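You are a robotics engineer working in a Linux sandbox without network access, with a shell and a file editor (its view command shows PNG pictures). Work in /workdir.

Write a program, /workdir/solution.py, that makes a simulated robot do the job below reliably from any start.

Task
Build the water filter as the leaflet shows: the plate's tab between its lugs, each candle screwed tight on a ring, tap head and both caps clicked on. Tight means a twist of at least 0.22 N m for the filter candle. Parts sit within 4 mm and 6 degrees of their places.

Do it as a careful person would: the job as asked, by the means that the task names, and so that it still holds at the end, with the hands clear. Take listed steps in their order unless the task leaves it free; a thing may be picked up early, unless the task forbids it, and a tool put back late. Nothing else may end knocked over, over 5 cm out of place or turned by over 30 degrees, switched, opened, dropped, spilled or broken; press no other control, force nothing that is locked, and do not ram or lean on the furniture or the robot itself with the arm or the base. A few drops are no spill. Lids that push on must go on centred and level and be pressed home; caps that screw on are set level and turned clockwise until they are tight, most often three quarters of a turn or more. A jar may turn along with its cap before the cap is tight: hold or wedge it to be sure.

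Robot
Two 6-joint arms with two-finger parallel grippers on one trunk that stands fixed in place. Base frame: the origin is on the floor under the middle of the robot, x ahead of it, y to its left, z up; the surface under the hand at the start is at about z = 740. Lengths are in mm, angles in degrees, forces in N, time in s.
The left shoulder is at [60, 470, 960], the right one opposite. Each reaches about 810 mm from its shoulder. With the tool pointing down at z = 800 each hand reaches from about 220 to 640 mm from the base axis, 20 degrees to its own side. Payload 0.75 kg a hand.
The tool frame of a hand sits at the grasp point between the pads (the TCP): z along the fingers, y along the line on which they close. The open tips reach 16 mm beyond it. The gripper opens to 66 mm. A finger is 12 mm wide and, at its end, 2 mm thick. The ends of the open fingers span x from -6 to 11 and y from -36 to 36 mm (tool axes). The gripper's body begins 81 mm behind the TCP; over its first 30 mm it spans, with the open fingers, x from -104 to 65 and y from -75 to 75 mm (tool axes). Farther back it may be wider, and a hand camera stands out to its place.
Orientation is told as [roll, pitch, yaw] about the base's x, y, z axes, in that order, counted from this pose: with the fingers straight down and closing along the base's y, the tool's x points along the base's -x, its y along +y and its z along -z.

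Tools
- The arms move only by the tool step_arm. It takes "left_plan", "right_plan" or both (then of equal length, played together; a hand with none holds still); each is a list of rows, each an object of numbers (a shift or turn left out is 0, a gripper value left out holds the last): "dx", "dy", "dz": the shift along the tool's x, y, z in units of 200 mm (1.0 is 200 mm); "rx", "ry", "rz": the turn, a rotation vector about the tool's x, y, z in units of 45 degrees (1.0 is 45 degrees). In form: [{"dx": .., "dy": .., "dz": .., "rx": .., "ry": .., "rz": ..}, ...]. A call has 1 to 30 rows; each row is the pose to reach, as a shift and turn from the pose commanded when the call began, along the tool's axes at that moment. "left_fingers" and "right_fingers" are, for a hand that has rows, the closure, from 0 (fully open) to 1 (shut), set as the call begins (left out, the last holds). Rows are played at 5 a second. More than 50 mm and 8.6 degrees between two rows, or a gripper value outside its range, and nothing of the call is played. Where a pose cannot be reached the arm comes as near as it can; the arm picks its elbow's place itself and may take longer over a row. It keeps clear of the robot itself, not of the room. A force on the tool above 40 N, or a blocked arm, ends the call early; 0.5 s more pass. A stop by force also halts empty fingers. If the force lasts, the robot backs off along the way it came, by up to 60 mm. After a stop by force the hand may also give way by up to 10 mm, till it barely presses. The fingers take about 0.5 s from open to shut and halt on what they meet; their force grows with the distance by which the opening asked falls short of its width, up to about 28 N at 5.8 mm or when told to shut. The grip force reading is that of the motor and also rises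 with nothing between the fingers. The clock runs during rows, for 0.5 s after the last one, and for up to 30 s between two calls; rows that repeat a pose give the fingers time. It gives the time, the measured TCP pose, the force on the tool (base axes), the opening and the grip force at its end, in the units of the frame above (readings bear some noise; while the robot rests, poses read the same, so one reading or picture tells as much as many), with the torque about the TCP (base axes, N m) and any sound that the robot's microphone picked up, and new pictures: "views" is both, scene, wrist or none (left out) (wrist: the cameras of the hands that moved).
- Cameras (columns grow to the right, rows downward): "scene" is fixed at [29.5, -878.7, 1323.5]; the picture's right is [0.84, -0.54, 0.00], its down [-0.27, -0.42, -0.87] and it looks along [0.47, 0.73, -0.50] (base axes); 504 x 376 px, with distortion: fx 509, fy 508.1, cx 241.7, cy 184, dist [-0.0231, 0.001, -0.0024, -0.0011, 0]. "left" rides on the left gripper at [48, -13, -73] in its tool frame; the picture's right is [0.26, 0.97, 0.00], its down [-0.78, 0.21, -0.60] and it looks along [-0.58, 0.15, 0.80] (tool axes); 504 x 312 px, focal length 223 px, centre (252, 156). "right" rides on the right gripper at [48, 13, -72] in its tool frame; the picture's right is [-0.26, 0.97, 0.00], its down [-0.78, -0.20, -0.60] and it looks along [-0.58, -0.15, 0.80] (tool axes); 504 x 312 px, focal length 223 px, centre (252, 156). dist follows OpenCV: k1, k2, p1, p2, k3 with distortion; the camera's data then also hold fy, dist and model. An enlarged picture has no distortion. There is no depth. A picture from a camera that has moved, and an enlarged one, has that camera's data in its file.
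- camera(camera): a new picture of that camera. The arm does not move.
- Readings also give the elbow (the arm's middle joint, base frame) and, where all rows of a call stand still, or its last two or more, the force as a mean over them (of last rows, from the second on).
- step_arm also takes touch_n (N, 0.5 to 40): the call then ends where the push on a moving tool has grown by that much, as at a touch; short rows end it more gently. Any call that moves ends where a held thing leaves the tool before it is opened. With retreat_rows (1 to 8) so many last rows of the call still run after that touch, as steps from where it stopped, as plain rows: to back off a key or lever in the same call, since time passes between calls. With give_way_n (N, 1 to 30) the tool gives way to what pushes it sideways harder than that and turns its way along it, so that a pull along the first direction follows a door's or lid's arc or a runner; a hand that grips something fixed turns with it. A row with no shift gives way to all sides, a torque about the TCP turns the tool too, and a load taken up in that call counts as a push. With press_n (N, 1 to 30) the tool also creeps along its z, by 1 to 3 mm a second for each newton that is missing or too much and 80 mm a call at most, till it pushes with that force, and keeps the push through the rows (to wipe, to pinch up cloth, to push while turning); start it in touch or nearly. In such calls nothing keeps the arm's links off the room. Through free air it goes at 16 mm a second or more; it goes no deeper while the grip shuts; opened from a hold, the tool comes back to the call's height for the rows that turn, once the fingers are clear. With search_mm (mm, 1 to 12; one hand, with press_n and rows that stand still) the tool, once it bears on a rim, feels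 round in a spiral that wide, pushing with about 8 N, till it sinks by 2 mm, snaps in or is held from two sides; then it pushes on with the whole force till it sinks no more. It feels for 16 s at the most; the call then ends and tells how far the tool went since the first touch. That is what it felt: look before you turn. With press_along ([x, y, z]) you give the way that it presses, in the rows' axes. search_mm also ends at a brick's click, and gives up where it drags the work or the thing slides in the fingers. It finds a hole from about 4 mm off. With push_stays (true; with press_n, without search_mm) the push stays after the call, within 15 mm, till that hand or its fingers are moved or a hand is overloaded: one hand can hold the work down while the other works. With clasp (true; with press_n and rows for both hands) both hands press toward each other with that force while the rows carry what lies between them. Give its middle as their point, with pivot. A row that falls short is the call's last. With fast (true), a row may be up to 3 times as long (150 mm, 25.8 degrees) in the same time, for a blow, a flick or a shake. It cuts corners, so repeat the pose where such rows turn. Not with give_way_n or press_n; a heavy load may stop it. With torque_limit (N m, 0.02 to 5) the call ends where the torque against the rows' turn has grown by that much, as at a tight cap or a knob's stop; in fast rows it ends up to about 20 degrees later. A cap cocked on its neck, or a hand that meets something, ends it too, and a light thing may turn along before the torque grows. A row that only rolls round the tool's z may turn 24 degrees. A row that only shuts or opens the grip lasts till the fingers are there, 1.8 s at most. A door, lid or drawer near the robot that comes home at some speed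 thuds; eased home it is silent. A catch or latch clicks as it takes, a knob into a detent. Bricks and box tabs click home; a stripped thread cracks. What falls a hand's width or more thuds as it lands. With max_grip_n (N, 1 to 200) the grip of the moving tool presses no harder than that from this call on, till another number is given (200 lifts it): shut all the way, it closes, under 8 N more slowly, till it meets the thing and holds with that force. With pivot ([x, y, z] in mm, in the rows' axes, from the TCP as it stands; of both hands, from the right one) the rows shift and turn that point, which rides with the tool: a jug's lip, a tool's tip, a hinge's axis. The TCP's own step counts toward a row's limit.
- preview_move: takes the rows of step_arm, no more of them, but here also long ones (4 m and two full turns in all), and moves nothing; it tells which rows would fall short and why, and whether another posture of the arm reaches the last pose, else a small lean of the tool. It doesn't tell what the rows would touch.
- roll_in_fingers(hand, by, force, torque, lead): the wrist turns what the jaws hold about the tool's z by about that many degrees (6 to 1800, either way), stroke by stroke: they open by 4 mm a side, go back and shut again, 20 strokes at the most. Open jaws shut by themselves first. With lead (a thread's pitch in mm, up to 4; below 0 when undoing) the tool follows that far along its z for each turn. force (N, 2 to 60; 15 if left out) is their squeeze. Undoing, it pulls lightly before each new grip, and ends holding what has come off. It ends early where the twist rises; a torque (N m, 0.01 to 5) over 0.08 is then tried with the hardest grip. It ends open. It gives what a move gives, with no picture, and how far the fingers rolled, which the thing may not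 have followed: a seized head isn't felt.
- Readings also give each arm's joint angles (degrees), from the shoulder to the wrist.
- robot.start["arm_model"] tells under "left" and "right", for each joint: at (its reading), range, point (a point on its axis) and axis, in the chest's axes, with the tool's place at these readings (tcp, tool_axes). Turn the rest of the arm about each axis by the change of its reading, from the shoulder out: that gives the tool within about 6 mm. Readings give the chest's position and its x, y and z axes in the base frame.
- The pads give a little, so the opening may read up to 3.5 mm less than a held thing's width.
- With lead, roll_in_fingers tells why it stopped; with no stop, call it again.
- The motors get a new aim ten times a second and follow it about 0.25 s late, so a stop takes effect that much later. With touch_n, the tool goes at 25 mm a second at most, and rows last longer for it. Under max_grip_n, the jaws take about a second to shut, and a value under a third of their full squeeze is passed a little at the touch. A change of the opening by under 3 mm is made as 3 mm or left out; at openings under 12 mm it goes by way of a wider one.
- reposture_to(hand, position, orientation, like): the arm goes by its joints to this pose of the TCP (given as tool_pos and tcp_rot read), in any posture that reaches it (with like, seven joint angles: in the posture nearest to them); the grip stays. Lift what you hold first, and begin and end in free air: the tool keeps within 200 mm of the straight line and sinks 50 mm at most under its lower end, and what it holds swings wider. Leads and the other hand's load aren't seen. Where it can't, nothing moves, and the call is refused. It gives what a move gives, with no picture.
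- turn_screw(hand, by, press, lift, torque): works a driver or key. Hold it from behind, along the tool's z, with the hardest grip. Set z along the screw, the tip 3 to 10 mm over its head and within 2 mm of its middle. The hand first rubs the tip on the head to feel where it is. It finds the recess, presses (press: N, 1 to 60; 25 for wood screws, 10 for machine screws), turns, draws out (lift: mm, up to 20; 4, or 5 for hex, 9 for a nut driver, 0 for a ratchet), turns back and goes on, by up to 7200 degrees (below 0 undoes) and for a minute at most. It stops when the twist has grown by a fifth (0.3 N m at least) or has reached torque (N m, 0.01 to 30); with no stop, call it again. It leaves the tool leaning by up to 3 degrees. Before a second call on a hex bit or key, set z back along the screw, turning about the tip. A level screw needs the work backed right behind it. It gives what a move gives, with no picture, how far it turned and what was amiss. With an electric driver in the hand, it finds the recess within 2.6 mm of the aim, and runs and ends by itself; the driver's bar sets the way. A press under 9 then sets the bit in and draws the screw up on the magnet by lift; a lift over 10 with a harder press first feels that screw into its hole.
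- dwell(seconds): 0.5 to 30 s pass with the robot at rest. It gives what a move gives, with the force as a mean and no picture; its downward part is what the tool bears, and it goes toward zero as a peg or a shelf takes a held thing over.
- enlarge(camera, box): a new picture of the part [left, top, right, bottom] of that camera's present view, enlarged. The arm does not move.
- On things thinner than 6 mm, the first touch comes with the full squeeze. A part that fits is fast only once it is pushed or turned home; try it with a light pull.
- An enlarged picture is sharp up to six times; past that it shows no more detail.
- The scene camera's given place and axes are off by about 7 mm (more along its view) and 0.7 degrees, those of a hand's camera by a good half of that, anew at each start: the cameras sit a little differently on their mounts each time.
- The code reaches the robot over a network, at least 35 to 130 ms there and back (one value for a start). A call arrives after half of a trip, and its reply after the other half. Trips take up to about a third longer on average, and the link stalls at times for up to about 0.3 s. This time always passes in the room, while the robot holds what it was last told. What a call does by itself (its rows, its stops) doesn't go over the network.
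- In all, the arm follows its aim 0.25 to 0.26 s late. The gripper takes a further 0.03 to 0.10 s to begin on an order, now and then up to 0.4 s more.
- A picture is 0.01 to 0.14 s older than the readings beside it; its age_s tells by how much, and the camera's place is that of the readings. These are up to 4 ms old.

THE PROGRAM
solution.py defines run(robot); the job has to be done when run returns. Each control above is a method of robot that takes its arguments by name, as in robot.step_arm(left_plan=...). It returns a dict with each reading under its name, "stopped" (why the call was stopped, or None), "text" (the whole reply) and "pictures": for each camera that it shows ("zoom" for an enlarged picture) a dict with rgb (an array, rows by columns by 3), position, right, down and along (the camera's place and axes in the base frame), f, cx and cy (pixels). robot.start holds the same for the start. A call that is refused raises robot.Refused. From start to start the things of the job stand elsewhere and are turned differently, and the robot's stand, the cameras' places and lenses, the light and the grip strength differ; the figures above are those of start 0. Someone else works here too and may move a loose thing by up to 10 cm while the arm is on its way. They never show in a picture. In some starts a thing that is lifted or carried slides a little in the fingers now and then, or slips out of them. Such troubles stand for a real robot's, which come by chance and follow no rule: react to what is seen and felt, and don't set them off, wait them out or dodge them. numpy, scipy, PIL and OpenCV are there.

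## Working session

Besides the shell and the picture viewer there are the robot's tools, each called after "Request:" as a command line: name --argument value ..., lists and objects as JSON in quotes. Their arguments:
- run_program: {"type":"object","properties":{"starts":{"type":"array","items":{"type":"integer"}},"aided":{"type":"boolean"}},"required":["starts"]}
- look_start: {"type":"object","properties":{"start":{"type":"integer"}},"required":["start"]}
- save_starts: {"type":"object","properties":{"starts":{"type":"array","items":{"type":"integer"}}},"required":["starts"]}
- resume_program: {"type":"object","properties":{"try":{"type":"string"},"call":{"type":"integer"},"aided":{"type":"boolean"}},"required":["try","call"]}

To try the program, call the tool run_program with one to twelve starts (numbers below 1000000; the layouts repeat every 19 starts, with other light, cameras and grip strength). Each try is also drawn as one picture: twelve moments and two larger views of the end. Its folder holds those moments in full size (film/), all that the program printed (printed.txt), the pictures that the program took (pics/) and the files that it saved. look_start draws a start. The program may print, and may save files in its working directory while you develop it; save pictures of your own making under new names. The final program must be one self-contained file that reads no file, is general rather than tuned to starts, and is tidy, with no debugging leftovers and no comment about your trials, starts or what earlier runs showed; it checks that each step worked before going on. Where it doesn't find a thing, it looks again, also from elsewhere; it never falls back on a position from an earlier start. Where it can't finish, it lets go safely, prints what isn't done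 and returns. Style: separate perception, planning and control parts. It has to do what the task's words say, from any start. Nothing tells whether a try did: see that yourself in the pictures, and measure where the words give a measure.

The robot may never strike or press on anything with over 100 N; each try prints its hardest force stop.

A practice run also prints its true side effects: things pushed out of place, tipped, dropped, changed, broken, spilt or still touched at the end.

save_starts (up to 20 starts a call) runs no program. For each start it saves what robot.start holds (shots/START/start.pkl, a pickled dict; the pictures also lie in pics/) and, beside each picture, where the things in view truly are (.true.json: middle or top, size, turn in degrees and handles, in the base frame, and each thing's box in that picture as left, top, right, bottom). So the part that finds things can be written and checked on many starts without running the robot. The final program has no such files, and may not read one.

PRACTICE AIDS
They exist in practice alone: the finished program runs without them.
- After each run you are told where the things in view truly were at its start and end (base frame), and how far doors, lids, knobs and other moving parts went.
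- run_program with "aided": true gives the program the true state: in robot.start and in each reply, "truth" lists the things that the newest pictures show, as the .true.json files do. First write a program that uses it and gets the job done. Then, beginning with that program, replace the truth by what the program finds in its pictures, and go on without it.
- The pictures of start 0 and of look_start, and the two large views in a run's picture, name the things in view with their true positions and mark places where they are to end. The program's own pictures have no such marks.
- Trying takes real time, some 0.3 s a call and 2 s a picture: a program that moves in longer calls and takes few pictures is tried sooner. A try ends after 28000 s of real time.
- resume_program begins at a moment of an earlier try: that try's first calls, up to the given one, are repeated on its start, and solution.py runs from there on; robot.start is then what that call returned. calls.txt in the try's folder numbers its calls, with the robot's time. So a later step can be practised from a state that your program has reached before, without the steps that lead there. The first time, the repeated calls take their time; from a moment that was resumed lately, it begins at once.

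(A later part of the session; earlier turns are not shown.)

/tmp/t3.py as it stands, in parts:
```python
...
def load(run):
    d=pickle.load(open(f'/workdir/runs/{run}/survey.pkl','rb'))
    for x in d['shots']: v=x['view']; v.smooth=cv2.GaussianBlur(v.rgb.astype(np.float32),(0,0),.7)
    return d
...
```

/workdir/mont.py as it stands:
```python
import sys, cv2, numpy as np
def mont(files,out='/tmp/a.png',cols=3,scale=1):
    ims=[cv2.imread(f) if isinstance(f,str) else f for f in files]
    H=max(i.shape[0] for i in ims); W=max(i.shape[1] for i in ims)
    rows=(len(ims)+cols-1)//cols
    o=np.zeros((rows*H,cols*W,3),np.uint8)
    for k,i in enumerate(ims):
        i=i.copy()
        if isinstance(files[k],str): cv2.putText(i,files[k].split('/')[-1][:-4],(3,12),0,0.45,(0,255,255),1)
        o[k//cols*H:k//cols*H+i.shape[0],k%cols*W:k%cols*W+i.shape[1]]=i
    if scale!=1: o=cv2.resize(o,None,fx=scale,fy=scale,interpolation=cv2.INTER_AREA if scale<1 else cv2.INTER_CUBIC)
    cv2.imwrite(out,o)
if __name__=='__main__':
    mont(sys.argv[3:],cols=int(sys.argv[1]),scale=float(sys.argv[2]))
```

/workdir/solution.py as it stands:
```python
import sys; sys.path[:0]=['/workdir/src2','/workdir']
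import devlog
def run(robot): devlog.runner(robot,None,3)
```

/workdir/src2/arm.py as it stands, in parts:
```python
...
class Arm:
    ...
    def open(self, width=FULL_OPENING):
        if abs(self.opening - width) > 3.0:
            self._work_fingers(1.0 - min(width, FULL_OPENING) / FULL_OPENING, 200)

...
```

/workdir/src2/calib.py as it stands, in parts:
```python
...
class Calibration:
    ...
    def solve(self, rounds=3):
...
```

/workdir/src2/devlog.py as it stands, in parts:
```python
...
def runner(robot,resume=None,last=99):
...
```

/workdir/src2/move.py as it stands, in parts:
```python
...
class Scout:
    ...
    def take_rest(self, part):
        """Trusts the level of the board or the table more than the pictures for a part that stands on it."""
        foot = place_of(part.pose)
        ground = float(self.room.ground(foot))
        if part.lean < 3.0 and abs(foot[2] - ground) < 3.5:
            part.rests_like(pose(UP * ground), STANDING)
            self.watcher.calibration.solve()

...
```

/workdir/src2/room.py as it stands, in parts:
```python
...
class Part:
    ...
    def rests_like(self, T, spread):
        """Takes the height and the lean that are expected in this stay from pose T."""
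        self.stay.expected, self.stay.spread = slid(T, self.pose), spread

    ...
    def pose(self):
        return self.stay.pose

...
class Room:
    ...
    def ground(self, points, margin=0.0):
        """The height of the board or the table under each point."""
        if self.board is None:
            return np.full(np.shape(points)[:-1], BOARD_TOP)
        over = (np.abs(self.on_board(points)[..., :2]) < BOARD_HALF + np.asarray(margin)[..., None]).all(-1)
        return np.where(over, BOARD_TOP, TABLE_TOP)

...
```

```bash
cd /workdir/src2; cat > /workdir/ed.py <<'EOF'
def sub(f,a,b):
    f='/workdir/src2/'+f; s=open(f).read(); assert s.count(a)==1,(f,a,s.count(a)); open(f,'w').write(s.replace(a,b))
def stub(resume=None,last=99):
    open('/workdir/solution.py','w').write(f"import sys; sys.path[:0]=['/workdir/src2','/workdir']\nimport devlog\ndef run(robot): devlog.runner(robot,{resume!r},{last})\n")
EOF
cd /workdir; python3 - <<'EOF'
from ed import *
import json
print([t for t in json.load(open('shots/0/pics/000_scene.true.json')) if 'ring' in t['name']][:1]) if 0 else None
sub('move.py','''        ground = float(self.room.ground(foot))
        if part.lean < 3.0 and abs(foot[2] - ground) < 3.5:
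            part.rests_like(pose(UP * ground), STANDING)
            self.watcher.calibration.solve()''','''        for level in {0.0, HOLDERS.get(part.kind, (None, 0.0))[1]} + self.room.ground(foot):
            pass''') if 0 else None
sub('move.py','''        ground = float(self.room.ground(foot))
        if part.lean < 3.0 and abs(foot[2] - ground) < 3.5:
            part.rests_like(pose(UP * ground), STANDING)
            self.watcher.calibration.solve()''','''        levels = self.room.ground(foot) + vec(0.0, HOLDERS[part.kind][1] if part.kind in HOLDERS else 0.0)
        level = levels[np.abs(levels - foot[2]).argmin()]
        if part.lean < 3.0 and abs(foot[2] - level) < 3.5:
            part.rests_like(pose(UP * level), STANDING)
            self.watcher.calibration.solve()''')
stub()
import pickle
s=pickle.load(open('shots/0/start.pkl','rb')); print([t for t in s.get('truth',[]) if 'ring' in t['name']][:1])
EOF
ls shots/0 shots/0/pics
```

```text
[]
shots/0:
pics
start.pkl

shots/0/pics:
000_left.json
000_left.png
000_left.true.json
000_right.json
000_right.png
000_right.true.json
000_scene.json
000_scene.png
000_scene.true.json
```

Request:
run_program --starts '[0,13]' --aided true

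```text
start 0: the program ran to its end; ended at 2045 s after 1168 calls; force stops 0; side effects: none; picture: runs/036_start0/film.png
truly, at the start (base frame, mm): filter tank middle [483.0, -94.0, 848.0], turned -88.0 degrees; candle plate middle [514.0, 113.0, 780.0], turned -88.0 degrees; sealing ring middle [401.0, -212.0, 762.0], turned -88.0 degrees; sealing ring middle [403.0, -282.0, 762.0], turned -88.0 degrees; sealing ring middle [406.0, -352.0, 762.0], turned -88.0 degrees; filter barrel middle [571.0, -299.0, 819.0], turned -92.0 degrees; filter lid middle [359.0, 232.0, 766.0], turned -88.0 degrees; strainer cup middle [581.0, 346.0, 768.0], turned 53.0 degrees; filter candle middle [589.0, -439.0, 776.0], turned 11.0 degrees; filter candle middle [505.0, -441.0, 776.0], turned -34.0 degrees; filter candle middle [400.0, -433.0, 776.0], turned 108.0 degrees; dust cap middle [320.0, 97.0, 760.0], turned -13.0 degrees; tap head middle [338.0, -4.0, 766.0], turned -88.0 degrees; vent cap middle [351.0, -246.0, 761.0], turned -16.0 degrees; black work board middle [451.0, -95.0, 754.0], turned -88.0 degrees
truly, at the end (base frame, mm): filter tank middle [358.0, -705.0, 836.0], turned 144.0 degrees; candle plate middle [328.0, -733.0, 944.0], turned -109.0 degrees; filter barrel middle [334.0, -482.0, 817.0], turned 39.0 degrees; filter lid middle [359.0, 232.0, 766.0], turned -88.0 degrees; strainer cup middle [581.0, 346.0, 768.0], turned 54.0 degrees; filter candle middle [380.0, -751.0, 989.0], turned -111.0 degrees; filter candle middle [302.0, -766.0, 989.0], turned -135.0 degrees; filter candle middle [328.0, -691.0, 989.0], turned -12.0 degrees; dust cap middle [320.0, 97.0, 760.0], turned -13.0 degrees; tap head middle [411.0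, -633.0, 868.0], turned 84.0 degrees; vent cap middle [337.0, -736.0, 971.0], turned -122.0 degrees
While fitting the ring: the ring cannot be brought to its place as it is held.
While fitting the barrel: the barrel does not sit right.
While fitting the barrel: the filter has moved.
While fitting the barrel: the barrel is not where it was.
While fitting the barrel: the filter has moved.
While fitting the barrel: the barrel is not where it was.
While fitting the barrel: the barrel does not sit right.
While fitting the barrel: the barrel has moved.
While fitting the barrel: the right arm has no free way.
END 13

start 13: the program ran to its end; ended at 1798 s after 994 calls; force stops 0; side effects: none; picture: runs/036_start13/film.png
truly, at the start (base frame, mm): filter tank middle [468.0, -68.0, 848.0], turned -91.0 degrees; candle plate middle [511.0, 136.0, 780.0], turned -91.0 degrees; sealing ring middle [379.0, -182.0, 762.0], turned -91.0 degrees; sealing ring middle [378.0, -252.0, 762.0], turned -91.0 degrees; sealing ring middle [377.0, -322.0, 762.0], turned -91.0 degrees; filter barrel middle [531.0, -261.0, 819.0], turned -87.0 degrees; filter lid middle [362.0, 264.0, 766.0], turned -91.0 degrees; strainer cup middle [499.0, 323.0, 773.0], turned -55.0 degrees; filter candle middle [550.0, -440.0, 803.0], turned -91.0 degrees; filter candle middle [455.0, -438.0, 803.0], turned -91.0 degrees; filter candle middle [360.0, -437.0, 803.0], turned -91.0 degrees; dust cap middle [325.0, 119.0, 760.0], turned -91.0 degrees; tap head middle [328.0, 29.0, 766.0], turned -91.0 degrees; vent cap middle [289.0, -221.0, 761.0], turned 57.0 degrees; black work board middle [436.0, -68.0, 754.0], turned -91.0 degrees
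truly, at the end (base frame, mm): filter tank middle [391.0, -642.0, 836.0], turned 169.0 degrees; candle plate middle [387.0, -671.0, 944.0], turned 169.0 degrees; filter barrel middle [386.0, -681.0, 1000.0], turned -175.0 degrees; filter lid middle [387.0, -682.0, 1074.0], turned -147.0 degrees; strainer cup middle [387.0, -683.0, 1082.0], turned -177.0 degrees; filter candle middle [429.0, -665.0, 989.0], turned -94.0 degrees; filter candle middle [377.0, -725.0, 989.0], turned -140.0 degrees; filter candle middle [351.0, -650.0, 989.0], turned -140.0 degrees; dust cap middle [387.0, -683.0, 1101.0], turned 170.0 degrees; tap head middle [408.0, -554.0, 868.0], turned 109.0 degrees; vent cap middle [385.0, -680.0, 971.0], turned -28.0 degrees
While fitting the ring: the ring cannot be brought to its place as it is held.
END 17
```

```bash
cd /workdir; awk '/== step 3/,0' runs/036_start0/log.txt | grep -v '^  m[0-9]\|^     roll\|^    g z\|^   [a-z]' | cut -c1-150 | head -150
```

```text
== step 3 placing the tank call 132 t 49.0
 > review ('tank', '[517.8 -95.2 752.2 lean 0.0 yaw -177.9]')
 < next_haul ('right', ('wall', 90, 0), '[428.2 -100.9 752.0 lean 0.0 yaw -177.8]', '[340.4 -740.9 740.0 lean 0.0 yaw 60.0]') 1s
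 > take_hold ('right', 'tank', ('wall', 90, 0), '[517.9 -94.6 752.0 lean 0.0 yaw -177.8]', 'call', 135)
 < take_hold ('open', 1.2) 0s
 > review ('tank', '[340.4 -740.9 740.0 lean 0.0 yaw 60.0]')
== step 4 fitting the tap head call 166 t 52.0
 > review ('tap head', '[335.0 -5.9 751.7 lean 0.0 yaw 1.0]')
 < next_transfer ('right', '15.7', ('top', 13.5, 10), True) 2s
 > take_hold ('right', 'tap head', ('top', 13.5, 10), '[335.1 -4.9 751.7 lean 0.0 yaw 1.0]', 'call', 170)
 < take_hold ('open', 27.4) 0s
 < lower 9.8 0s
 < lower 9.1 0s
 < lower 6.8 0s
 < lower 9.0 0s
 < lower 5.2 0s
 < press (True, ['heard: snap']) 0s
 < sits_well ('SEATED', 'tap head', True, True, '[0.2 -0.1 1.1 lean 1.7 yaw 119.1]') 0s
== step 5 fitting the plate call 255 t 58.0
 > review ('plate', '[521.5 110.8 752.0 lean 0.1 yaw 62.1]')
 < next_transfer ('left', '11.2', ('top', 27.0, 30), False) 13s
 > take_hold ('left', 'plate', ('top', 27.0, 30), '[521.5 110.7 751.9 lean 0.1 yaw 62.0]', 'call', 259)
 < take_hold ('open', 13.3) 0s
 > set_down ('left', '[319.9 -121.3 752.0 lean 0.0 yaw 60.0]')
 < lower -0.5 0s
 > review ('plate', '[319.6 -123.8 752.0 lean 0.0 yaw 59.9]')
 < next_transfer ('right', '1.8', ('top', 27.0, 0), True) 1s
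 > take_hold ('right', 'plate', ('top', 27.0, 0), '[319.4 -123.5 752.0 lean 0.0 yaw 59.4]', 'call', 287)
 < take_hold ('open', 13.2) 0s
 < lower 0.1 0s
 < sits_well ('SEATED', 'plate', True, False, '[0.5 0.7 0.3 lean 0.3 yaw 0.1]') 0s
== step 6 fitting the vent cap call 324 t 76.0
 > review ('vent cap', '[347.2 -247.3 752.1 lean 0.0 yaw -2.1]')
 < next_transfer ('right', '6.3', ('top', 2.5, 0), True) 1s
 > take_hold ('right', 'vent cap', ('top', 2.5, 0), '[347.5 -247.2 751.9 lean 0.0 yaw -2.1]', 'call', 327)
 < take_hold ('open', 20.7) 0s
 < lower -0.1 0s
 < press (True, ['heard: snap']) 0s
 < sits_well ('SEATED', 'vent cap', True, True, '[-0.1 -0.3 0.4 lean 0.1 yaw -150.5]') 0s
== step 7 fitting the ring call 363 t 79.0
 > review ('ring', '[401.9 -353.5 759.3 lean 0.0 yaw -0.3]')
 < next_transfer ('right', '13.6', ('top', 0.3, 0), True) 1s
 > take_hold ('right', 'ring', ('top', 0.3, 0), '[402.3 -353.5 759.1 lean 0.0 yaw -0.3]', 'call', 366)
 < take_hold ('open', 32.5) 0s
 < lower 0.3 0s
 < sits_well ('SEATED', 'ring', True, False, '[-0.6 0.3 -0.5 lean 0.1 yaw -59.6]') 0s
== step 8 fitting the ring call 408 t 83.0
 > review ('ring', '[399.7 -283.5 759.2 lean 0.0 yaw 0.3]')
 < next_transfer ('right', '14.5', ('top', 0.3, 0), True) 1s
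 > take_hold ('right', 'ring', ('top', 0.3, 0), '[400.0 -283.4 759.1 lean 0.0 yaw 0.3]', 'call', 411)
 < take_hold ('open', 33.4) 0s
While fitting the ring: the ring cannot be brought to its place as it is held.
 > put_away right
 > let_down right
 < lower 12.9 0s
 < identify ('ring', True, 1, '[401.1 -282.3 759.5 lean 0.0 yaw 0.0]', '[400.6 -283.1 759.2 lean 0.0 yaw -0.6]') 1s
 > review ('ring', '[400.6 -283.1 759.2 lean 0.0 yaw -0.6]')
 < next_transfer ('right', '14.5', ('top', 0.3, 0), True) 1s
 > take_hold ('right', 'ring', ('top', 0.3, 0), '[401.0 -283.5 759.2 lean 0.0 yaw -0.6]', 'call', 459)
 < take_hold ('open', 33.4) 0s
 < lower 1.2 0s
 < sits_well ('SEATED', 'ring', True, False, '[-0.3 0.3 -0.6 lean 0.0 yaw 90.8]') 0s
== step 9 fitting the ring call 505 t 92.0
 > review ('ring', '[397.1 -213.2 759.2 lean 0.0 yaw 0.1]')
 < next_transfer ('right', '12.6', ('top', 0.3, 0), True) 1s
 > take_hold ('right', 'ring', ('top', 0.3, 0), '[397.6 -213.2 759.2 lean 0.0 yaw 0.2]', 'call', 509)
 < take_hold ('open', 31.9) 0s
 < lower 1.7 0s
 < sits_well ('SEATED', 'ring', True, False, '[-0.1 0.3 -0.7 lean 0.2 yaw -119.7]') 0s
== step 10 fitting the candle call 553 t 95.0
 > review ('candle', '[345.8 -449.8 777.4 lean 90.0 yaw 104.1]')
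 < next_transfer ('right', '1.0', ('body', 90), False) 2s
 > take_hold ('right', 'candle', ('body', 90), '[344.9 -450.4 777.8 lean 90.0 yaw 167.8]', 'call', 556)
 < take_hold ('open', 45.8) 1s
 > set_down ('right', '[327.2 -454.0 776.7 lean 90.5 yaw 150.0]')
 < lower -0.8 0s
 > review ('candle', '[327.8 -454.8 776.7 lean 90.5 yaw 147.3]')
 < next_transfer ('right', '17.1', ('body', 55), False) 2s
 > take_hold ('right', 'candle', ('body', 55), '[326.1 -453.1 778.0 lean 90.1 yaw 127.2]', 'call', 580)
 < take_hold ('open', 46.4) 0s
 > set_down ('right', '[371.8 -479.8 752.0 lean 0.0 yaw 0.0]')
 < lower 0.9 0s
 > review ('candle', '[371.1 -478.5 752.0 lean 0.0 yaw -105.3]')
 < next_transfer ('right', '0.6', ('top', 62.0, 0), True) 0s
 > take_hold ('right', 'candle', ('top', 62.0, 0), '[370.1 -477.0 752.5 lean 0.0 yaw -105.3]', 'call', 602)
 < take_hold ('open', 47.1) 0s
 < lower 6.3 0s
 < sits_well ('SEATED', 'candle', True, True, '[0.2 0.2 2.0 lean 0.2 yaw 154.9]') 0s
== step 11 fitting the candle call 682 t 107.0
 > review ('candle', '[528.4 -401.0 776.6 lean 89.9 yaw -142.3]')
 < next_transfer ('right', '15.6', ('body', -55), False) 2s
 > take_hold ('right', 'candle', ('body', -55), '[527.7 -401.0 776.4 lean 89.8 yaw -132.2]', 'call', 685)
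 < take_hold ('open', 46.4) 1s
 > set_down ('right', '[390.8 -449.1 752.0 lean 0.0 yaw 0.0]')
 < lower 0.7 0s
 > review ('candle', '[391.1 -448.0 752.0 lean 0.0 yaw 151.7]')
 < next_transfer ('right', '0.5', ('top', 62.0, 0), True) 0s
 > take_hold ('right', 'candle', ('top', 62.0, 0), '[391.2 -448.0 752.5 lean 0.0 yaw 151.7]', 'call', 711)
 < take_hold ('open', 46.9) 0s
 < lower 6.6 0s
 < sits_well ('SEATED', 'candle', True, True, '[-0.1 1.2 1.7 lean 0.1 yaw 31.8]') 0s
== step 12 fitting the candle call 786 t 115.0
 > review ('candle', '[593.0 -490.9 776.2 lean 89.9 yaw 106.3]')
 < next_transfer ('right', '16.3', ('body', -110), False) 1s
 > take_hold ('right', 'candle', ('body', -110), '[592.6 -490.4 776.1 lean 89.7 yaw 103.2]', 'call', 789)
 < take_hold ('open', 46.4) 1s
 > set_down ('right', '[525.3 -471.9 776.7 lean 90.5 yaw -30.0]')
 < lower -0.5 0s
 > review ('candle', '[526.8 -472.0 776.7 lean 90.5 yaw 8.9]')
 < next_transfer ('right', '18.4', ('body', 45), False) 2s
 > take_hold ('right', 'candle', ('body', 45), '[526.2 -470.9 776.8 lean 89.6 yaw 103.7]', 'call', 815)
 < take_hold ('open', 46.8) 0s
 > set_down ('right', '[511.4 -465.1 752.0 lean 0.0 yaw 0.0]')
 < lower 0.4 0s
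 > review ('candle', '[510.5 -466.0 752.0 lean 0.0 yaw 90.9]')
 < next_transfer ('right', '0.6', ('top', 62.0, 0), True) 0s
 > take_hold ('right', 'candle', ('top', 62.0, 0), '[510.9 -466.3 752.4 lean 0.0 yaw 90.9]', 'call', 842)
 < take_hold ('open', 47.1) 1s
 < lower 6.0 0s
 < sits_well ('SEATED', 'candle', True, True, '[-0.6 0.7 1.4 lean 0.0 yaw -0.3]') 0s
== step 13 fitting the barrel call 917 t 126.0
 > review ('barrel', '[566.8 -300.3 752.8 lean 0.1 yaw 1.5]')
 < next_transfer ('right', '2.3', ('wall', 90, 0), True) 1s
 > take_hold ('right', 'barrel', ('wall', 90, 0), '[566.5 -300.7 752.4 lean 0.0 yaw 0.7]', 'call', 920)
 < take_hold ('open', 1.1) 1s
 < lower 0.5 0s
 < sits_well ('SEATED', 'barrel', False, False, '[2.9 -9.3 6.9 lean 4.6 yaw -151.3]') 0s
While fitting the barrel: the barrel does not sit right.
 > review ('barrel', '[338.7 -740.8 939.3 lean 4.3 yaw -107.5]')
 < next_transfer ('right', '3.8', ('wall', -90, 0), True) 1s
 > take_hold ('right', 'barrel', ('wall', -90, 0), '[339.2 -736.3 941.2 lean 4.6 yaw -106.1]', 'call', 958)
 < take_hold ('open', 1.8) 1s
While fitting the barrel: the filter has moved.
 > put_away right
 > set_down ('right', '[331.8 -481.1 752.0 lean 0.0 yaw 0.0]')
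 < lower -0.2 0s
 < identify ('tank', True, 1, '[334.1 -740.3 740.0 lean 0.0 yaw 40.0]', '[331.4 -736.7 740.2 lean 0.2 yaw 41.2]') 1s
 > review ('barrel', '[332.2 -480.8 752.0 lean 0.0 yaw -58.7]')
While fitting the barrel: the barrel is not where it was.
 < identify ('barrel', True, 2, '[332.9 -476.7 749.4 lean 8.0 yaw -120.0]', '[333.7 -481.5 751.4 lean 6.8 yaw -126.1]') 1s
 > review ('barrel', '[333.7 -481.5 751.4 lean 6.8 yaw -126.1]')
 < next_transfer ('right', '4.1', ('wall', 90, 0), True) 1s
 > take_hold ('right', 'barrel', ('wall', 90, 0), '[333.0 -481.9 751.2 lean 6.8 yaw -128.7]', 'call', 1015)
 < take_hold ('open', 2.2) 1s
 < lower -7.3 0s
While fitting the barrel: the filter has moved.
 > put_away right
 > set_down ('right', '[331.8 -481.1 752.0 lean 0.0 yaw 0.0]')
 < lower -8.2 0s
 < identify ('tank', True, 1, '[327.7 -732.8 740.0 lean 0.0 yaw 160.0]', '[330.6 -737.5 739.8 lean 0.2 yaw 161.2]') 1s
```

View /workdir/runs/036_start13/film.png

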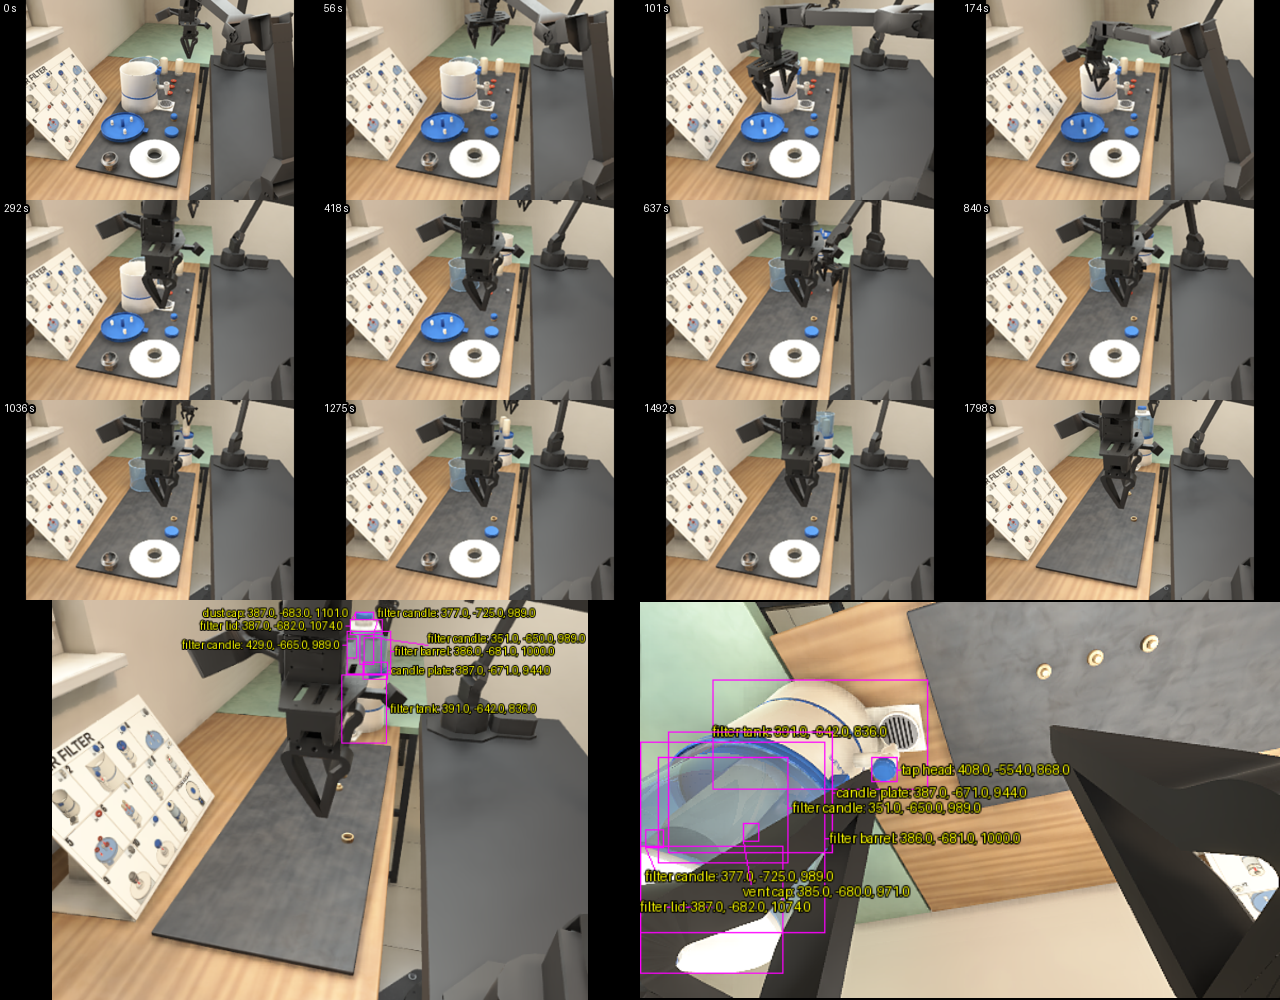

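```bash
cd /workdir; awk '/== step 13/,0' runs/036_start0/log.txt | cut -c1-150 | head -48; echo; awk '/== step 13/,0' runs/036_start13/log.txt | cut -c1-150 | grep -v '^    g z'
```

```text
== step 13 fitting the barrel call 917 t 126.0
 > review ('barrel', '[566.8 -300.3 752.8 lean 0.1 yaw 1.5]')
  m211 barrel 0.76/0.84 d [-0.4 -0.3  0.2  0.   0.  -0.3] 0.1s
  m212 barrel 0.73/0.83 d [ 0.  -0.1  0.2  0.   0.  -2.1] 0.1s
 < next_transfer ('right', '2.3', ('wall', 90, 0), True) 1s
 > take_hold ('right', 'barrel', ('wall', 90, 0), '[566.5 -300.7 752.4 lean 0.0 yaw 0.7]', 'call', 920)
  m213 barrel 0.80/0.49 d [-0.2 -0.1  0.8 -0.   0.1  0. ] 0.1s
  m214 barrel 0.76/0.37 d [-0.4  0.1  0.4  0.   0.   0. ] 0.1s
 < take_hold ('open', 1.1) 1s
  m215 hand barrel 0.62/0.33 d [ 5.5 -4.4 -1.7 -1.6 -2.  -0.7] 0.1s
  m216 hand barrel 0.58/0.28 d [-0.7  1.  -1.4  0.3  0.5  0.3] 0.0s
  m217 plate 0.41/0.23 d [-0.4  2.6 -0.6  0.1  0.2  0. ] 0.1s
  m218 hand barrel 0.20/0.05 d [-0.1 -1.4  0.5 -0.7  0.1  0.1] 0.1s
  m219 hand barrel 0.35/0.08 d [-10.8  -8.2  -3.   -4.    5.3   0. ] 0.4s
    g z 1062.6 miss [ 2.2  0.7  1.5 -0.1 -0.6  0.3] F [ 2.7 -1.8 10.1] 
    g z 1060.6 miss [ 2.4  1.6  1.9  0.1 -0.7  0.5] F [ 1.8 -1.8 12. ] 
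    g z 1059.6 miss [ 2.9  2.1  3.5  0.1 -0.8  0.6] F [ 3.3 -2.4 17.6] 
 < lower 0.5 0s
  m220 barrel 0.43/0.40 d [ 1.6 -9.3  5.  -1.6 -2.6 -0.2] 0.1s
  m221 barrel 0.49/0.41 d [ 2.7  2.3  2.6  0.  -1.8 -0.2] 0.1s
 < sits_well ('SEATED', 'barrel', False, False, '[2.9 -9.3 6.9 lean 4.6 yaw -151.3]') 0s
While fitting the barrel: the barrel does not sit right.
 > review ('barrel', '[338.7 -740.8 939.3 lean 4.3 yaw -107.5]')
  m222 barrel 0.69/0.50 d [ 0.5  4.6  2.   1.7 -0.6  0.5] 0.1s
 < next_transfer ('right', '3.8', ('wall', -90, 0), True) 1s
 > take_hold ('right', 'barrel', ('wall', -90, 0), '[339.2 -736.3 941.2 lean 4.6 yaw -106.1]', 'call', 958)
  m223 barrel 0.72/0.36 d [ 0.1 -0.1  0.1 -0.1 -0.1 -0. ] 0.1s
  m224 barrel 0.64/0.27 d [ 0.1  0.2  0.3  0.1 -0.1  0.1] 0.1s
 < take_hold ('open', 1.8) 1s
  m225 hand barrel 0.55/0.12 d [ 3.   1.7 -1.7  0.7 -1.5 -0.1] 0.1s
  m226 hand barrel 0.61/0.25 d [ 1.   2.4 -0.9  1.1 -0.6 -0. ] 0.0s
  m227 plate 0.28/0.32 d [ 1.9 -1.   0.  -0.1  0.   0.7] 0.1s
While fitting the barrel: the filter has moved.
 > put_away right
 > set_down ('right', '[331.8 -481.1 752.0 lean 0.0 yaw 0.0]')
  m228 hand barrel 0.56/0.29 d [-0.1 -0.3 -0.4 -0.3  0.7  0.6] 0.1s
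    g z 879.1 miss [-0.4 -0.2  2.1  0.2 -0.1  0.3] F [-1.2  0.8 14.3] 
    g z 878.8 miss [-0.4 -0.3  4.3  0.2 -0.2  0.2] F [-3.8 -3.4 25.4] 
 < lower -0.2 0s
  m229 whole 0.45/0.94 d [-4.1  2.9 -0.5  0.2  0.6  1.2] 0.2s
  m230 whole 0.43/1.00 d [ 0.6  1.5  1.3  0.  -0.3  0. ] 0.2s
 < identify ('tank', True, 1, '[334.1 -740.3 740.0 lean 0.0 yaw 40.0]', '[331.4 -736.7 740.2 lean 0.2 yaw 41.2]') 1s
 > review ('barrel', '[332.2 -480.8 752.0 lean 0.0 yaw -58.7]')
  m231 barrel 0.31/0.83 d [ 3.   0.  -1.6  0.6 -0.7  0.1] 0.1s
While fitting the barrel: the barrel is not where it was.
  m232 barrel 0.72/0.84 d [ 0.9 -4.9  2.1 -1.4  0.2 -4.5] 0.1s
  m233 barrel 0.52/0.85 d [ 5.7  3.4 -0.2  3.8 -3.9 -2.8] 0.1s
  m234 barrel 0.80/0.88 d [-0.4  0.1 -0.2  0.4  0.2 -1.8] 0.1s

== step 13 fitting the barrel call 769 t 104.0
 > review ('barrel', '[532.8 -257.5 752.9 lean 0.1 yaw 3.4]')
  m168 barrel 0.80/0.84 d [-0.4  0.2  0.4  0.   0.  -0.1] 0.0s
  m169 barrel 0.75/0.83 d [-0.1 -0.   0.2  0.   0.  -2.2] 0.1s
 < next_transfer ('right', '3.0', ('wall', 90, 0), True) 1s
 > take_hold ('right', 'barrel', ('wall', 90, 0), '[532.6 -257.4 752.6 lean 0.0 yaw 3.1]', 'call', 772)
  m170 barrel 0.86/0.50 d [ 0.3 -0.   0.9  0.1  0.   0.1] 0.0s
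  m171 barrel 0.80/0.41 d [-0.1  0.1  0.1  0.1  0.  -0. ] 0.0s
 < take_hold ('open', 2.2) 1s
  m172 hand barrel 0.73/0.36 d [-1.  -2.2 -1.3 -0.9 -0.   0.5] 0.1s
  m173 hand barrel 0.56/0.30 d [-1.1  0.7 -1.2  0.2  0.6  0.1] 0.1s
  m174 plate 0.56/0.23 d [ 0.   0.4 -0.2  0.   0.1 -0. ] 0.1s
  m175 hand barrel 0.56/0.09 d [ 0.9 -0.2  1.3 -0.2 -0.5  0.1] 0.1s
 < lower 1.7 0s
  m176 barrel 0.78/0.33 d [-1.1 -0.1  2.1 -0.1  0.5  0. ] 0.1s
  m177 barrel 0.70/0.36 d [-0.1 -0.1 -0.3  0.1 -0.1 -0.3] 0.1s
 < sits_well ('SEATED', 'barrel', True, False, '[-0.9 -0.1 2.0 lean 0.1 yaw -165.1]') 0s
== step 14 fitting the lid call 810 t 109.0
 > review ('lid', '[361.8 265.1 752.2 lean 0.1 yaw 0.1]')
  m178 lid 0.82/0.77 d [-0.1 -0.1  0.1  0.1  0.   0. ] 0.1s
  m179 lid 0.78/0.76 d [ 0.   0.1  0.1  0.  -0.  -0. ] 0.0s
 < next_transfer ('left', '9.0', ('top', 15.0, 20), False) 3s
 > take_hold ('left', 'lid', ('top', 15.0, 20), '[361.7 264.9 752.1 lean 0.0 yaw 0.1]', 'call', 815)
  m180 lid 0.82/0.69 d [ 0.3 -0.4  0.3  0.1  0.1  0. ] 0.1s
  m181 lid 0.74/0.74 d [ 0.1 -0.5  0.1 -0.1  0.1  0. ] 0.1s
 < take_hold ('open', 52.5) 0s
  m182 hand lid 0.79/0.50 d [ 0.6 -1.5  0.2 -0.2 -0.   0. ] 0.1s
 > set_down ('left', '[308.0 -86.3 752.0 lean 0.0 yaw 0.0]')
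  m183 hand lid 0.71/0.51 d [0.  0.1 0.  0.  0.1 0.1] 0.0s
 < lower 0.1 0s
 > review ('lid', '[309.4 -87.3 752.0 lean 0.0 yaw 29.9]')
  m184 lid 0.82/0.90 d [ 0.3  2.   0.1  0.1  0.  -0. ] 0.0s
  m185 lid 0.75/0.89 d [-0.1 -0.1  0.1  0.   0.  -0. ] 0.0s
 < next_transfer ('right', '2.5', ('top', 15.0, 0), True) 1s
 > take_hold ('right', 'lid', ('top', 15.0, 0), '[309.7 -85.3 752.0 lean 0.0 yaw 29.9]', 'call', 840)
  m186 lid 0.81/0.83 d [ 0.2  0.  -0.1 -0.1  0.1  0. ] 0.0s
  m187 lid 0.75/0.75 d [-0.3 -0.1 -0.2 -0.   0.2  0. ] 0.1s
 < take_hold ('open', 55.1) 0s
  m188 hand lid 0.69/0.63 d [ 1.7 -0.4  0.3 -0.1 -0.3  0. ] 0.1s
  m189 hand lid 0.71/0.65 d [-0.2 -0.1 -0.1  0.1 -0.3 -0. ] 0.1s
  m190 hand lid 0.69/0.66 d [-0. -0. -0. -0. -0. -0.] 0.1s
 < lower -1.8 0s
  m191 lid 0.78/0.79 d [ 0.2  0.4 -1.6  0.1  0.   0. ] 0.1s
  m192 lid 0.79/0.77 d [-0.1 -0.1 -0.2 -0.1 -0.  -0. ] 0.1s
 < sits_well ('SEATED', 'lid', True, False, '[-0.2 0.2 -1.7 lean 0.0 yaw 30.0]') 0s
== step 15 fitting the strainer call 875 t 116.0
 > review ('strainer', '[498.1 325.4 751.3 lean 0.2 yaw -0.3]')
  m193 strainer 0.63/1.00 d [ 1.   0.1 -0.7  0.  -0.4 -0. ] 0.4s
 < next_transfer ('left', '5.7', ('top', 33.0, 10), False) 7s
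 > take_hold ('left', 'strainer', ('top', 33.0, 10), '[498.7 325.5 751.5 lean 0.1 yaw -0.4]', 'call', 879)
  m194 strainer 0.68/0.96 d [-0.2 -0.1 -0.1  0.  -0.5 -0. ] 0.4s
 < take_hold ('open', 48.1) 1s
  m195 hand strainer 0.57/0.88 d [ 0.5 -0.   2.   2.1 -1.5 -0.5] 0.1s
 > set_down ('left', '[338.3 -46.5 752.0 lean 0.0 yaw 0.0]')
  m196 hand strainer 0.56/0.87 d [ 0.2 -0.1 -0.2 -0.2 -0.4 -0. ] 0.1s
 < lower -0.7 0s
 > review ('strainer', '[339.6 -48.3 752.0 lean 0.0 yaw -45.2]')
  m197 strainer 0.67/1.00 d [ 0.2  3.7 -1.6  0.4 -0.4  0. ] 0.1s
 < next_transfer ('right', '9.4', ('top', 33.0, 10), True) 2s
 > take_hold ('right', 'strainer', ('top', 33.0, 10), '[339.4 -44.9 751.4 lean 0.1 yaw -45.1]', 'call', 904)
  m198 strainer 0.68/1.00 d [ 0.1 -0.1 -0.8  0.4 -0.3  0. ] 0.1s
 < take_hold ('open', 50.8) 0s
  m199 hand strainer 0.26/0.90 d [ 4.8  1.5  2.1  2.7 -2.4  0.3] 0.1s
  m200 hand strainer 0.26/0.90 d [ 4.8  1.5  2.1  2.7 -2.4  0.3] 0.7s
  m201 hand strainer 0.26/0.90 d [ 0.7 -2.2  1.9  0.9 -1.2  0.2] 0.1s
  m202 hand strainer 0.26/0.90 d [ 0.7 -2.2  1.9  0.9 -1.2  0.2] 0.8s
  m203 lid 0.73/0.44 d [-0.1  0.  -0.2  0.   0.1  0. ] 0.1s
  m204 hand strainer 0.30/0.90 d [ 0.8 -1.7  2.1  1.9 -1.8  0.1] 0.1s
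  m205 hand strainer 0.30/0.90 d [ 0.8 -1.7  2.1  1.9 -1.8  0.1] 0.6s
 < lower -1.0 0s
  m206 strainer 0.67/0.83 d [-0.7 -2.5 -1.9 -1.2  0.3  0. ] 0.1s
  m207 lid 0.75/0.51 d [ 0.1 -0.6 -0.4 -0.   0.2  0. ] 0.1s
  m208 strainer 0.60/0.88 d [ 2.4  1.8  0.3  1.2 -1.3  0. ] 0.3s
  m209 lid 0.84/0.41 d [ 0.3 -0.4 -0.1 -0.   0.1  0. ] 0.1s
 < sits_well ('SEATED', 'strainer', True, False, '[1.1 -0.6 -1.3 lean 0.7 yaw -73.8]') 0s
== step 16 fitting the dust cap call 947 t 133.0
 > review ('dust cap', '[324.8 120.1 752.4 lean 0.1 yaw -0.1]')
  m210 dust cap 0.74/1.00 d [-0.   0.3  0.4 -0.1 -0.2 -0. ] 0.1s
 < next_transfer ('right', '19.5', ('top', 2.5, 30), True) 2s
 > take_hold ('right', 'dust cap', ('top', 2.5, 30), '[324.8 120.5 752.3 lean 0.0 yaw -0.1]', 'call', 951)
  m211 dust cap 0.74/1.00 d [-1.5  0.4  0.6  0.2 -0.   0. ] 0.3s
 < take_hold ('open', 54.1) 1s
  m212 hand dust cap 0.73/0.72 d [ 1.9 -0.1  0.6 -0.   0.  -0.7] 0.0s
  m213 hand dust cap 0.72/0.72 d [ 0.  -0.1 -0.1 -0.  -0.  -0. ] 0.1s
  m214 lid 0.84/0.24 d [-0.6  0.  -0.2 -0.  -0.1  0. ] 0.1s
  m215 hand dust cap 0.71/0.72 d [ 0.  0. -0.  0.  0.  0.] 0.1s
 < lower 2.0 0s
 < press (True, ['heard: snap']) 0s
  m216 dust cap 0.58/1.00 d [-0.5  0.5  1.9  0.5  1.  -0. ] 0.1s
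  m217 lid 0.84/0.40 d [ 0.8 -0.6 -0.1  0.1  0.  -0. ] 0.1s
  m218 dust cap 0.58/1.00 d [ 0.1 -0.1 -0.  -0.7 -0.5 -0. ] 0.1s
  m219 lid 0.88/0.35 d [-0.  -0.1 -0.3 -0.  -0.1  0. ] 0.1s
 < sits_well ('SEATED', 'dust cap', True, True, '[-0.2 0.3 1.9 lean 0.9 yaw 28.1]') 0s
== step 17  call 993 t 139.0
END 17
```

```bash
cd /workdir/runs/036_start0; python3 ../../mont.py 3 0.85 m21[4-9]* m22[0-7]* m229*
```

```text
(no output)
```

View /tmp/a.png

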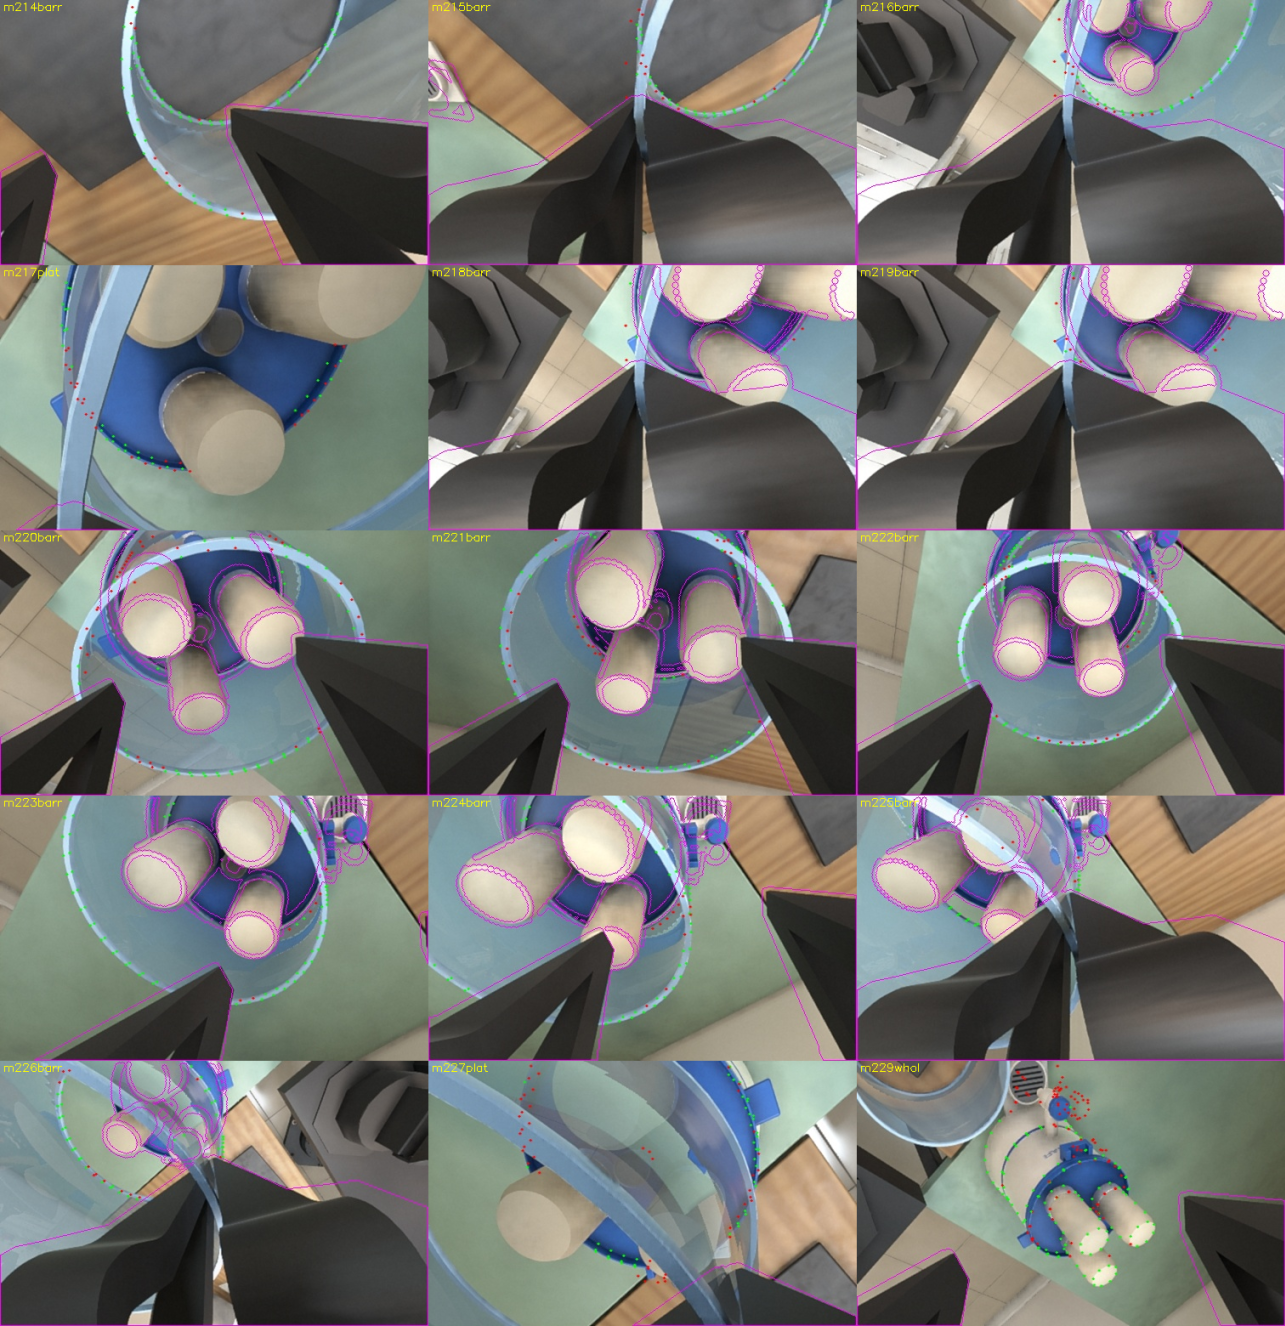

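```bash
cd /workdir; awk '/== step 10/,/== step 13/' runs/036_start0/log.txt | grep -A48 'lower 6\.' | grep -v 'next_tr\|take_hold\|review\|hand cand' | cut -c1-110 | awk '/lower 6/,/sits_well/'
```

```text
 < lower 6.3 0s
     roll 158 -> 149.2 M 0.09 z 1022.4 [-0.5  0.2  1. ] 
     roll 270 -> 149.3 M 0.09 z 1021.0 [-0.3  0.7  2.4] 
     roll 270 -> 149.5 M 0.07 z 1019.9 [ 1.  -2.2  3.6] 
     roll 270 -> 149.1 M 0.14 z 1016.3 [-0.5  2.   0.4] 
     roll 84 -> -36.9 M 0.05 z 1016.7 [1.3 1.3 4.1] 
     roll 58 -> 4.7 M -0.10 z 1016.2 [0.1 1.1 0.4] stopped in row 23 (right hand): the torque grew by the amou
     roll 2 -> 4.8 M 0.21 z 1016.3 [ 1.3 -1.8  1.2] 
     roll 1 -> 5.7 M 0.21 z 1016.4 [ 2.8 -4.1  3.9] 
     roll 1 -> 6.2 M 0.25 z 1016.4 [-2.2  1.5  0. ] 
     roll 1 -> 6.7 M 0.25 z 1016.4 [ 1.2 -0.4 -0.4] 
     roll 1 -> 7.3 M 0.32 z 1016.4 [ 1.5 -0.1  0. ] 
     roll 1 -> 7.8 M 0.38 z 1016.4 [ 2.8 -0.5  0.7] 
     roll 1 -> 8.9 M 0.39 z 1016.4 [ 2.7 -2.1  1.7] 
     roll 1 -> 9.4 M 0.44 z 1016.5 [ 2.2 -1.2  0.1] 
  m165 candle 0.80/1.00 d [-0.7  1.2  1.9  0.2  0.3  0. ] 0.1s
  m166 plate 0.64/0.58 d [-2.7 -1.6 -0.3  0.1 -0.2 -7.4] 0.1s
  m167 candle 0.80/1.00 d [-0.8 -0.4  0.1  0.2 -0.3 -0. ] 0.0s
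  m168 plate 0.52/0.51 d [ 0.1  0.   0.   0.1 -0.2  0.5] 0.1s
 < sits_well ('SEATED', 'candle', True, True, '[0.2 0.2 2.0 lean 0.2 yaw 154.9]') 0s
 < lower 6.6 0s
     roll 145 -> 149.3 M 0.00 z 1022.3 [ 2.5 -2.   4.6] 
     roll 270 -> 149.3 M 0.05 z 1021.1 [-0.9  1.5  0.5] 
     roll 270 -> 149.4 M 0.12 z 1020.2 [ 2.1 -2.9  6.6] 
     roll 270 -> 149.3 M 0.06 z 1016.7 [-2.8  3.8  0.6] 
     roll 97 -> -23.6 M 0.06 z 1016.9 [ 0.6 -1.5  5.5] 
     roll 58 -> 17.4 M -0.03 z 1016.5 [-1.   2.   1.4] stopped in row 23 (right hand): the torque grew by the 
     roll 2 -> 17.4 M 0.24 z 1016.5 [ 0.2 -0.8  1.6] 
     roll 1 -> 18.2 M 0.28 z 1016.5 [ 0.4 -3.2  3.2] 
     roll 1 -> 18.9 M 0.38 z 1016.5 [ 3.9 -5.3  4.8] 
     roll 1 -> 19.4 M 0.39 z 1016.5 [ 3.7 -5.7  5.1] 
     roll 1 -> 20.0 M 0.41 z 1016.5 [ 5.4 -5.9  5.9] 
  m186 candle 0.66/1.00 d [-0.5  3.1  1.9  0.   0.2  0. ] 0.1s
  m187 candle 0.79/1.00 d [-0.4 -0.2  0.7 -0.  -0.3  0. ] 0.1s
  m188 plate 0.68/0.40 d [ 2.4 -0.2  0.2  0.1 -0.  -1.8] 0.1s
 < sits_well ('SEATED', 'candle', True, True, '[-0.1 1.2 1.7 lean 0.1 yaw 31.8]') 0s
 < lower 6.0 0s
     roll 161 -> 149.6 M 0.07 z 1021.1 [ 5.2 -5.2  8.7] 
     roll 270 -> 149.7 M 0.07 z 1020.0 [-2.7  1.4  2.5] 
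     roll 270 -> 149.4 M 0.10 z 1018.9 [ 2.7 -2.   3. ] 
     roll 270 -> 149.8 M 0.06 z 1015.9 [ 2.8 -2.5  4.1] 
     roll 81 -> -39.7 M -0.03 z 1015.8 [-3.7  4.9 -1. ] 
     roll 58 -> -2.3 M -0.13 z 1015.4 [-4.6  5.8 -4. ] stopped in row 21 (right hand): the torque grew by the 
     roll 2 -> -2.2 M 0.20 z 1015.4 [ 2.8 -1.5  0.8] 
     roll 1 -> -1.8 M 0.23 z 1015.5 [-2.5  2.6 -0.3] 
     roll 1 -> -0.7 M 0.23 z 1015.5 [-2.6  2.5 -1.5] 
     roll 1 -> -0.1 M 0.22 z 1015.6 [-2.4  2.4 -2. ] 
     roll 1 -> 0.6 M 0.27 z 1015.7 [-1.9  0.2 -0.8] 
     roll 1 -> 1.2 M 0.40 z 1015.7 [-1.2 -1.2  0.5] 
     roll 1 -> 1.7 M 0.44 z 1015.7 [-2.  -1.7  0.4] 
  m209 candle 0.75/1.00 d [-0.8  1.3  1.5 -0.1  0.1  0. ] 0.1s
  m210 candle 0.62/0.99 d [-0.3 -0.5  0.3  0.1 -0.2 -0. ] 0.1s
 < sits_well ('SEATED', 'candle', True, True, '[-0.6 0.7 1.4 lean 0.0 yaw -0.3]') 0s
```

```bash
cd /workdir/runs/036_start0; grep -n 'plate' log.txt | grep '  m1[3-9]\|  m20' | cut -c1-100; python3 ../../mont.py 3 0.8 $(ls m1[4-9]*plat* m20*plat* | tail -8) m210*
```

```text
21:  m17 plate 0.68/0.87 d [-3.8  2.1 -0.3  0.3 -0.  -2. ] 0.1s
22:  m18 plate 0.67/0.94 d [ 0.5  0.9 -0.3 -0.2  0.3  0.1] 0.1s
250:  m133 plate 0.59/0.30 d [-0.2 -0.3 -0.5  0.1 -0.1 -0.1] 0.1s
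255:  m136 plate 0.64/0.74 d [-0.4  0.7  0.1  0.   0.1  0.5] 0.1s
257:  m138 plate 0.57/0.49 d [ 0.1 -0.1  0.1 -0.  -0.1 -0.1] 0.1s
303:  m163 plate 0.59/0.34 d [-0.2  0.  -0.1 -0.1 -0.  -0.1] 0.1s
322:  m166 plate 0.64/0.58 d [-2.7 -1.6 -0.3  0.1 -0.2 -7.4] 0.1s
324:  m168 plate 0.52/0.51 d [ 0.1  0.   0.   0.1 -0.2  0.5] 0.1s
354:  m184 plate 0.61/0.26 d [ 0.  -0.4  0.5 -0.   0.1  0.1] 0.2s
371:  m188 plate 0.68/0.40 d [ 2.4 -0.2  0.2  0.1 -0.  -1.8] 0.1sls: cannot access 'm20*plat*': No such file or directory
```

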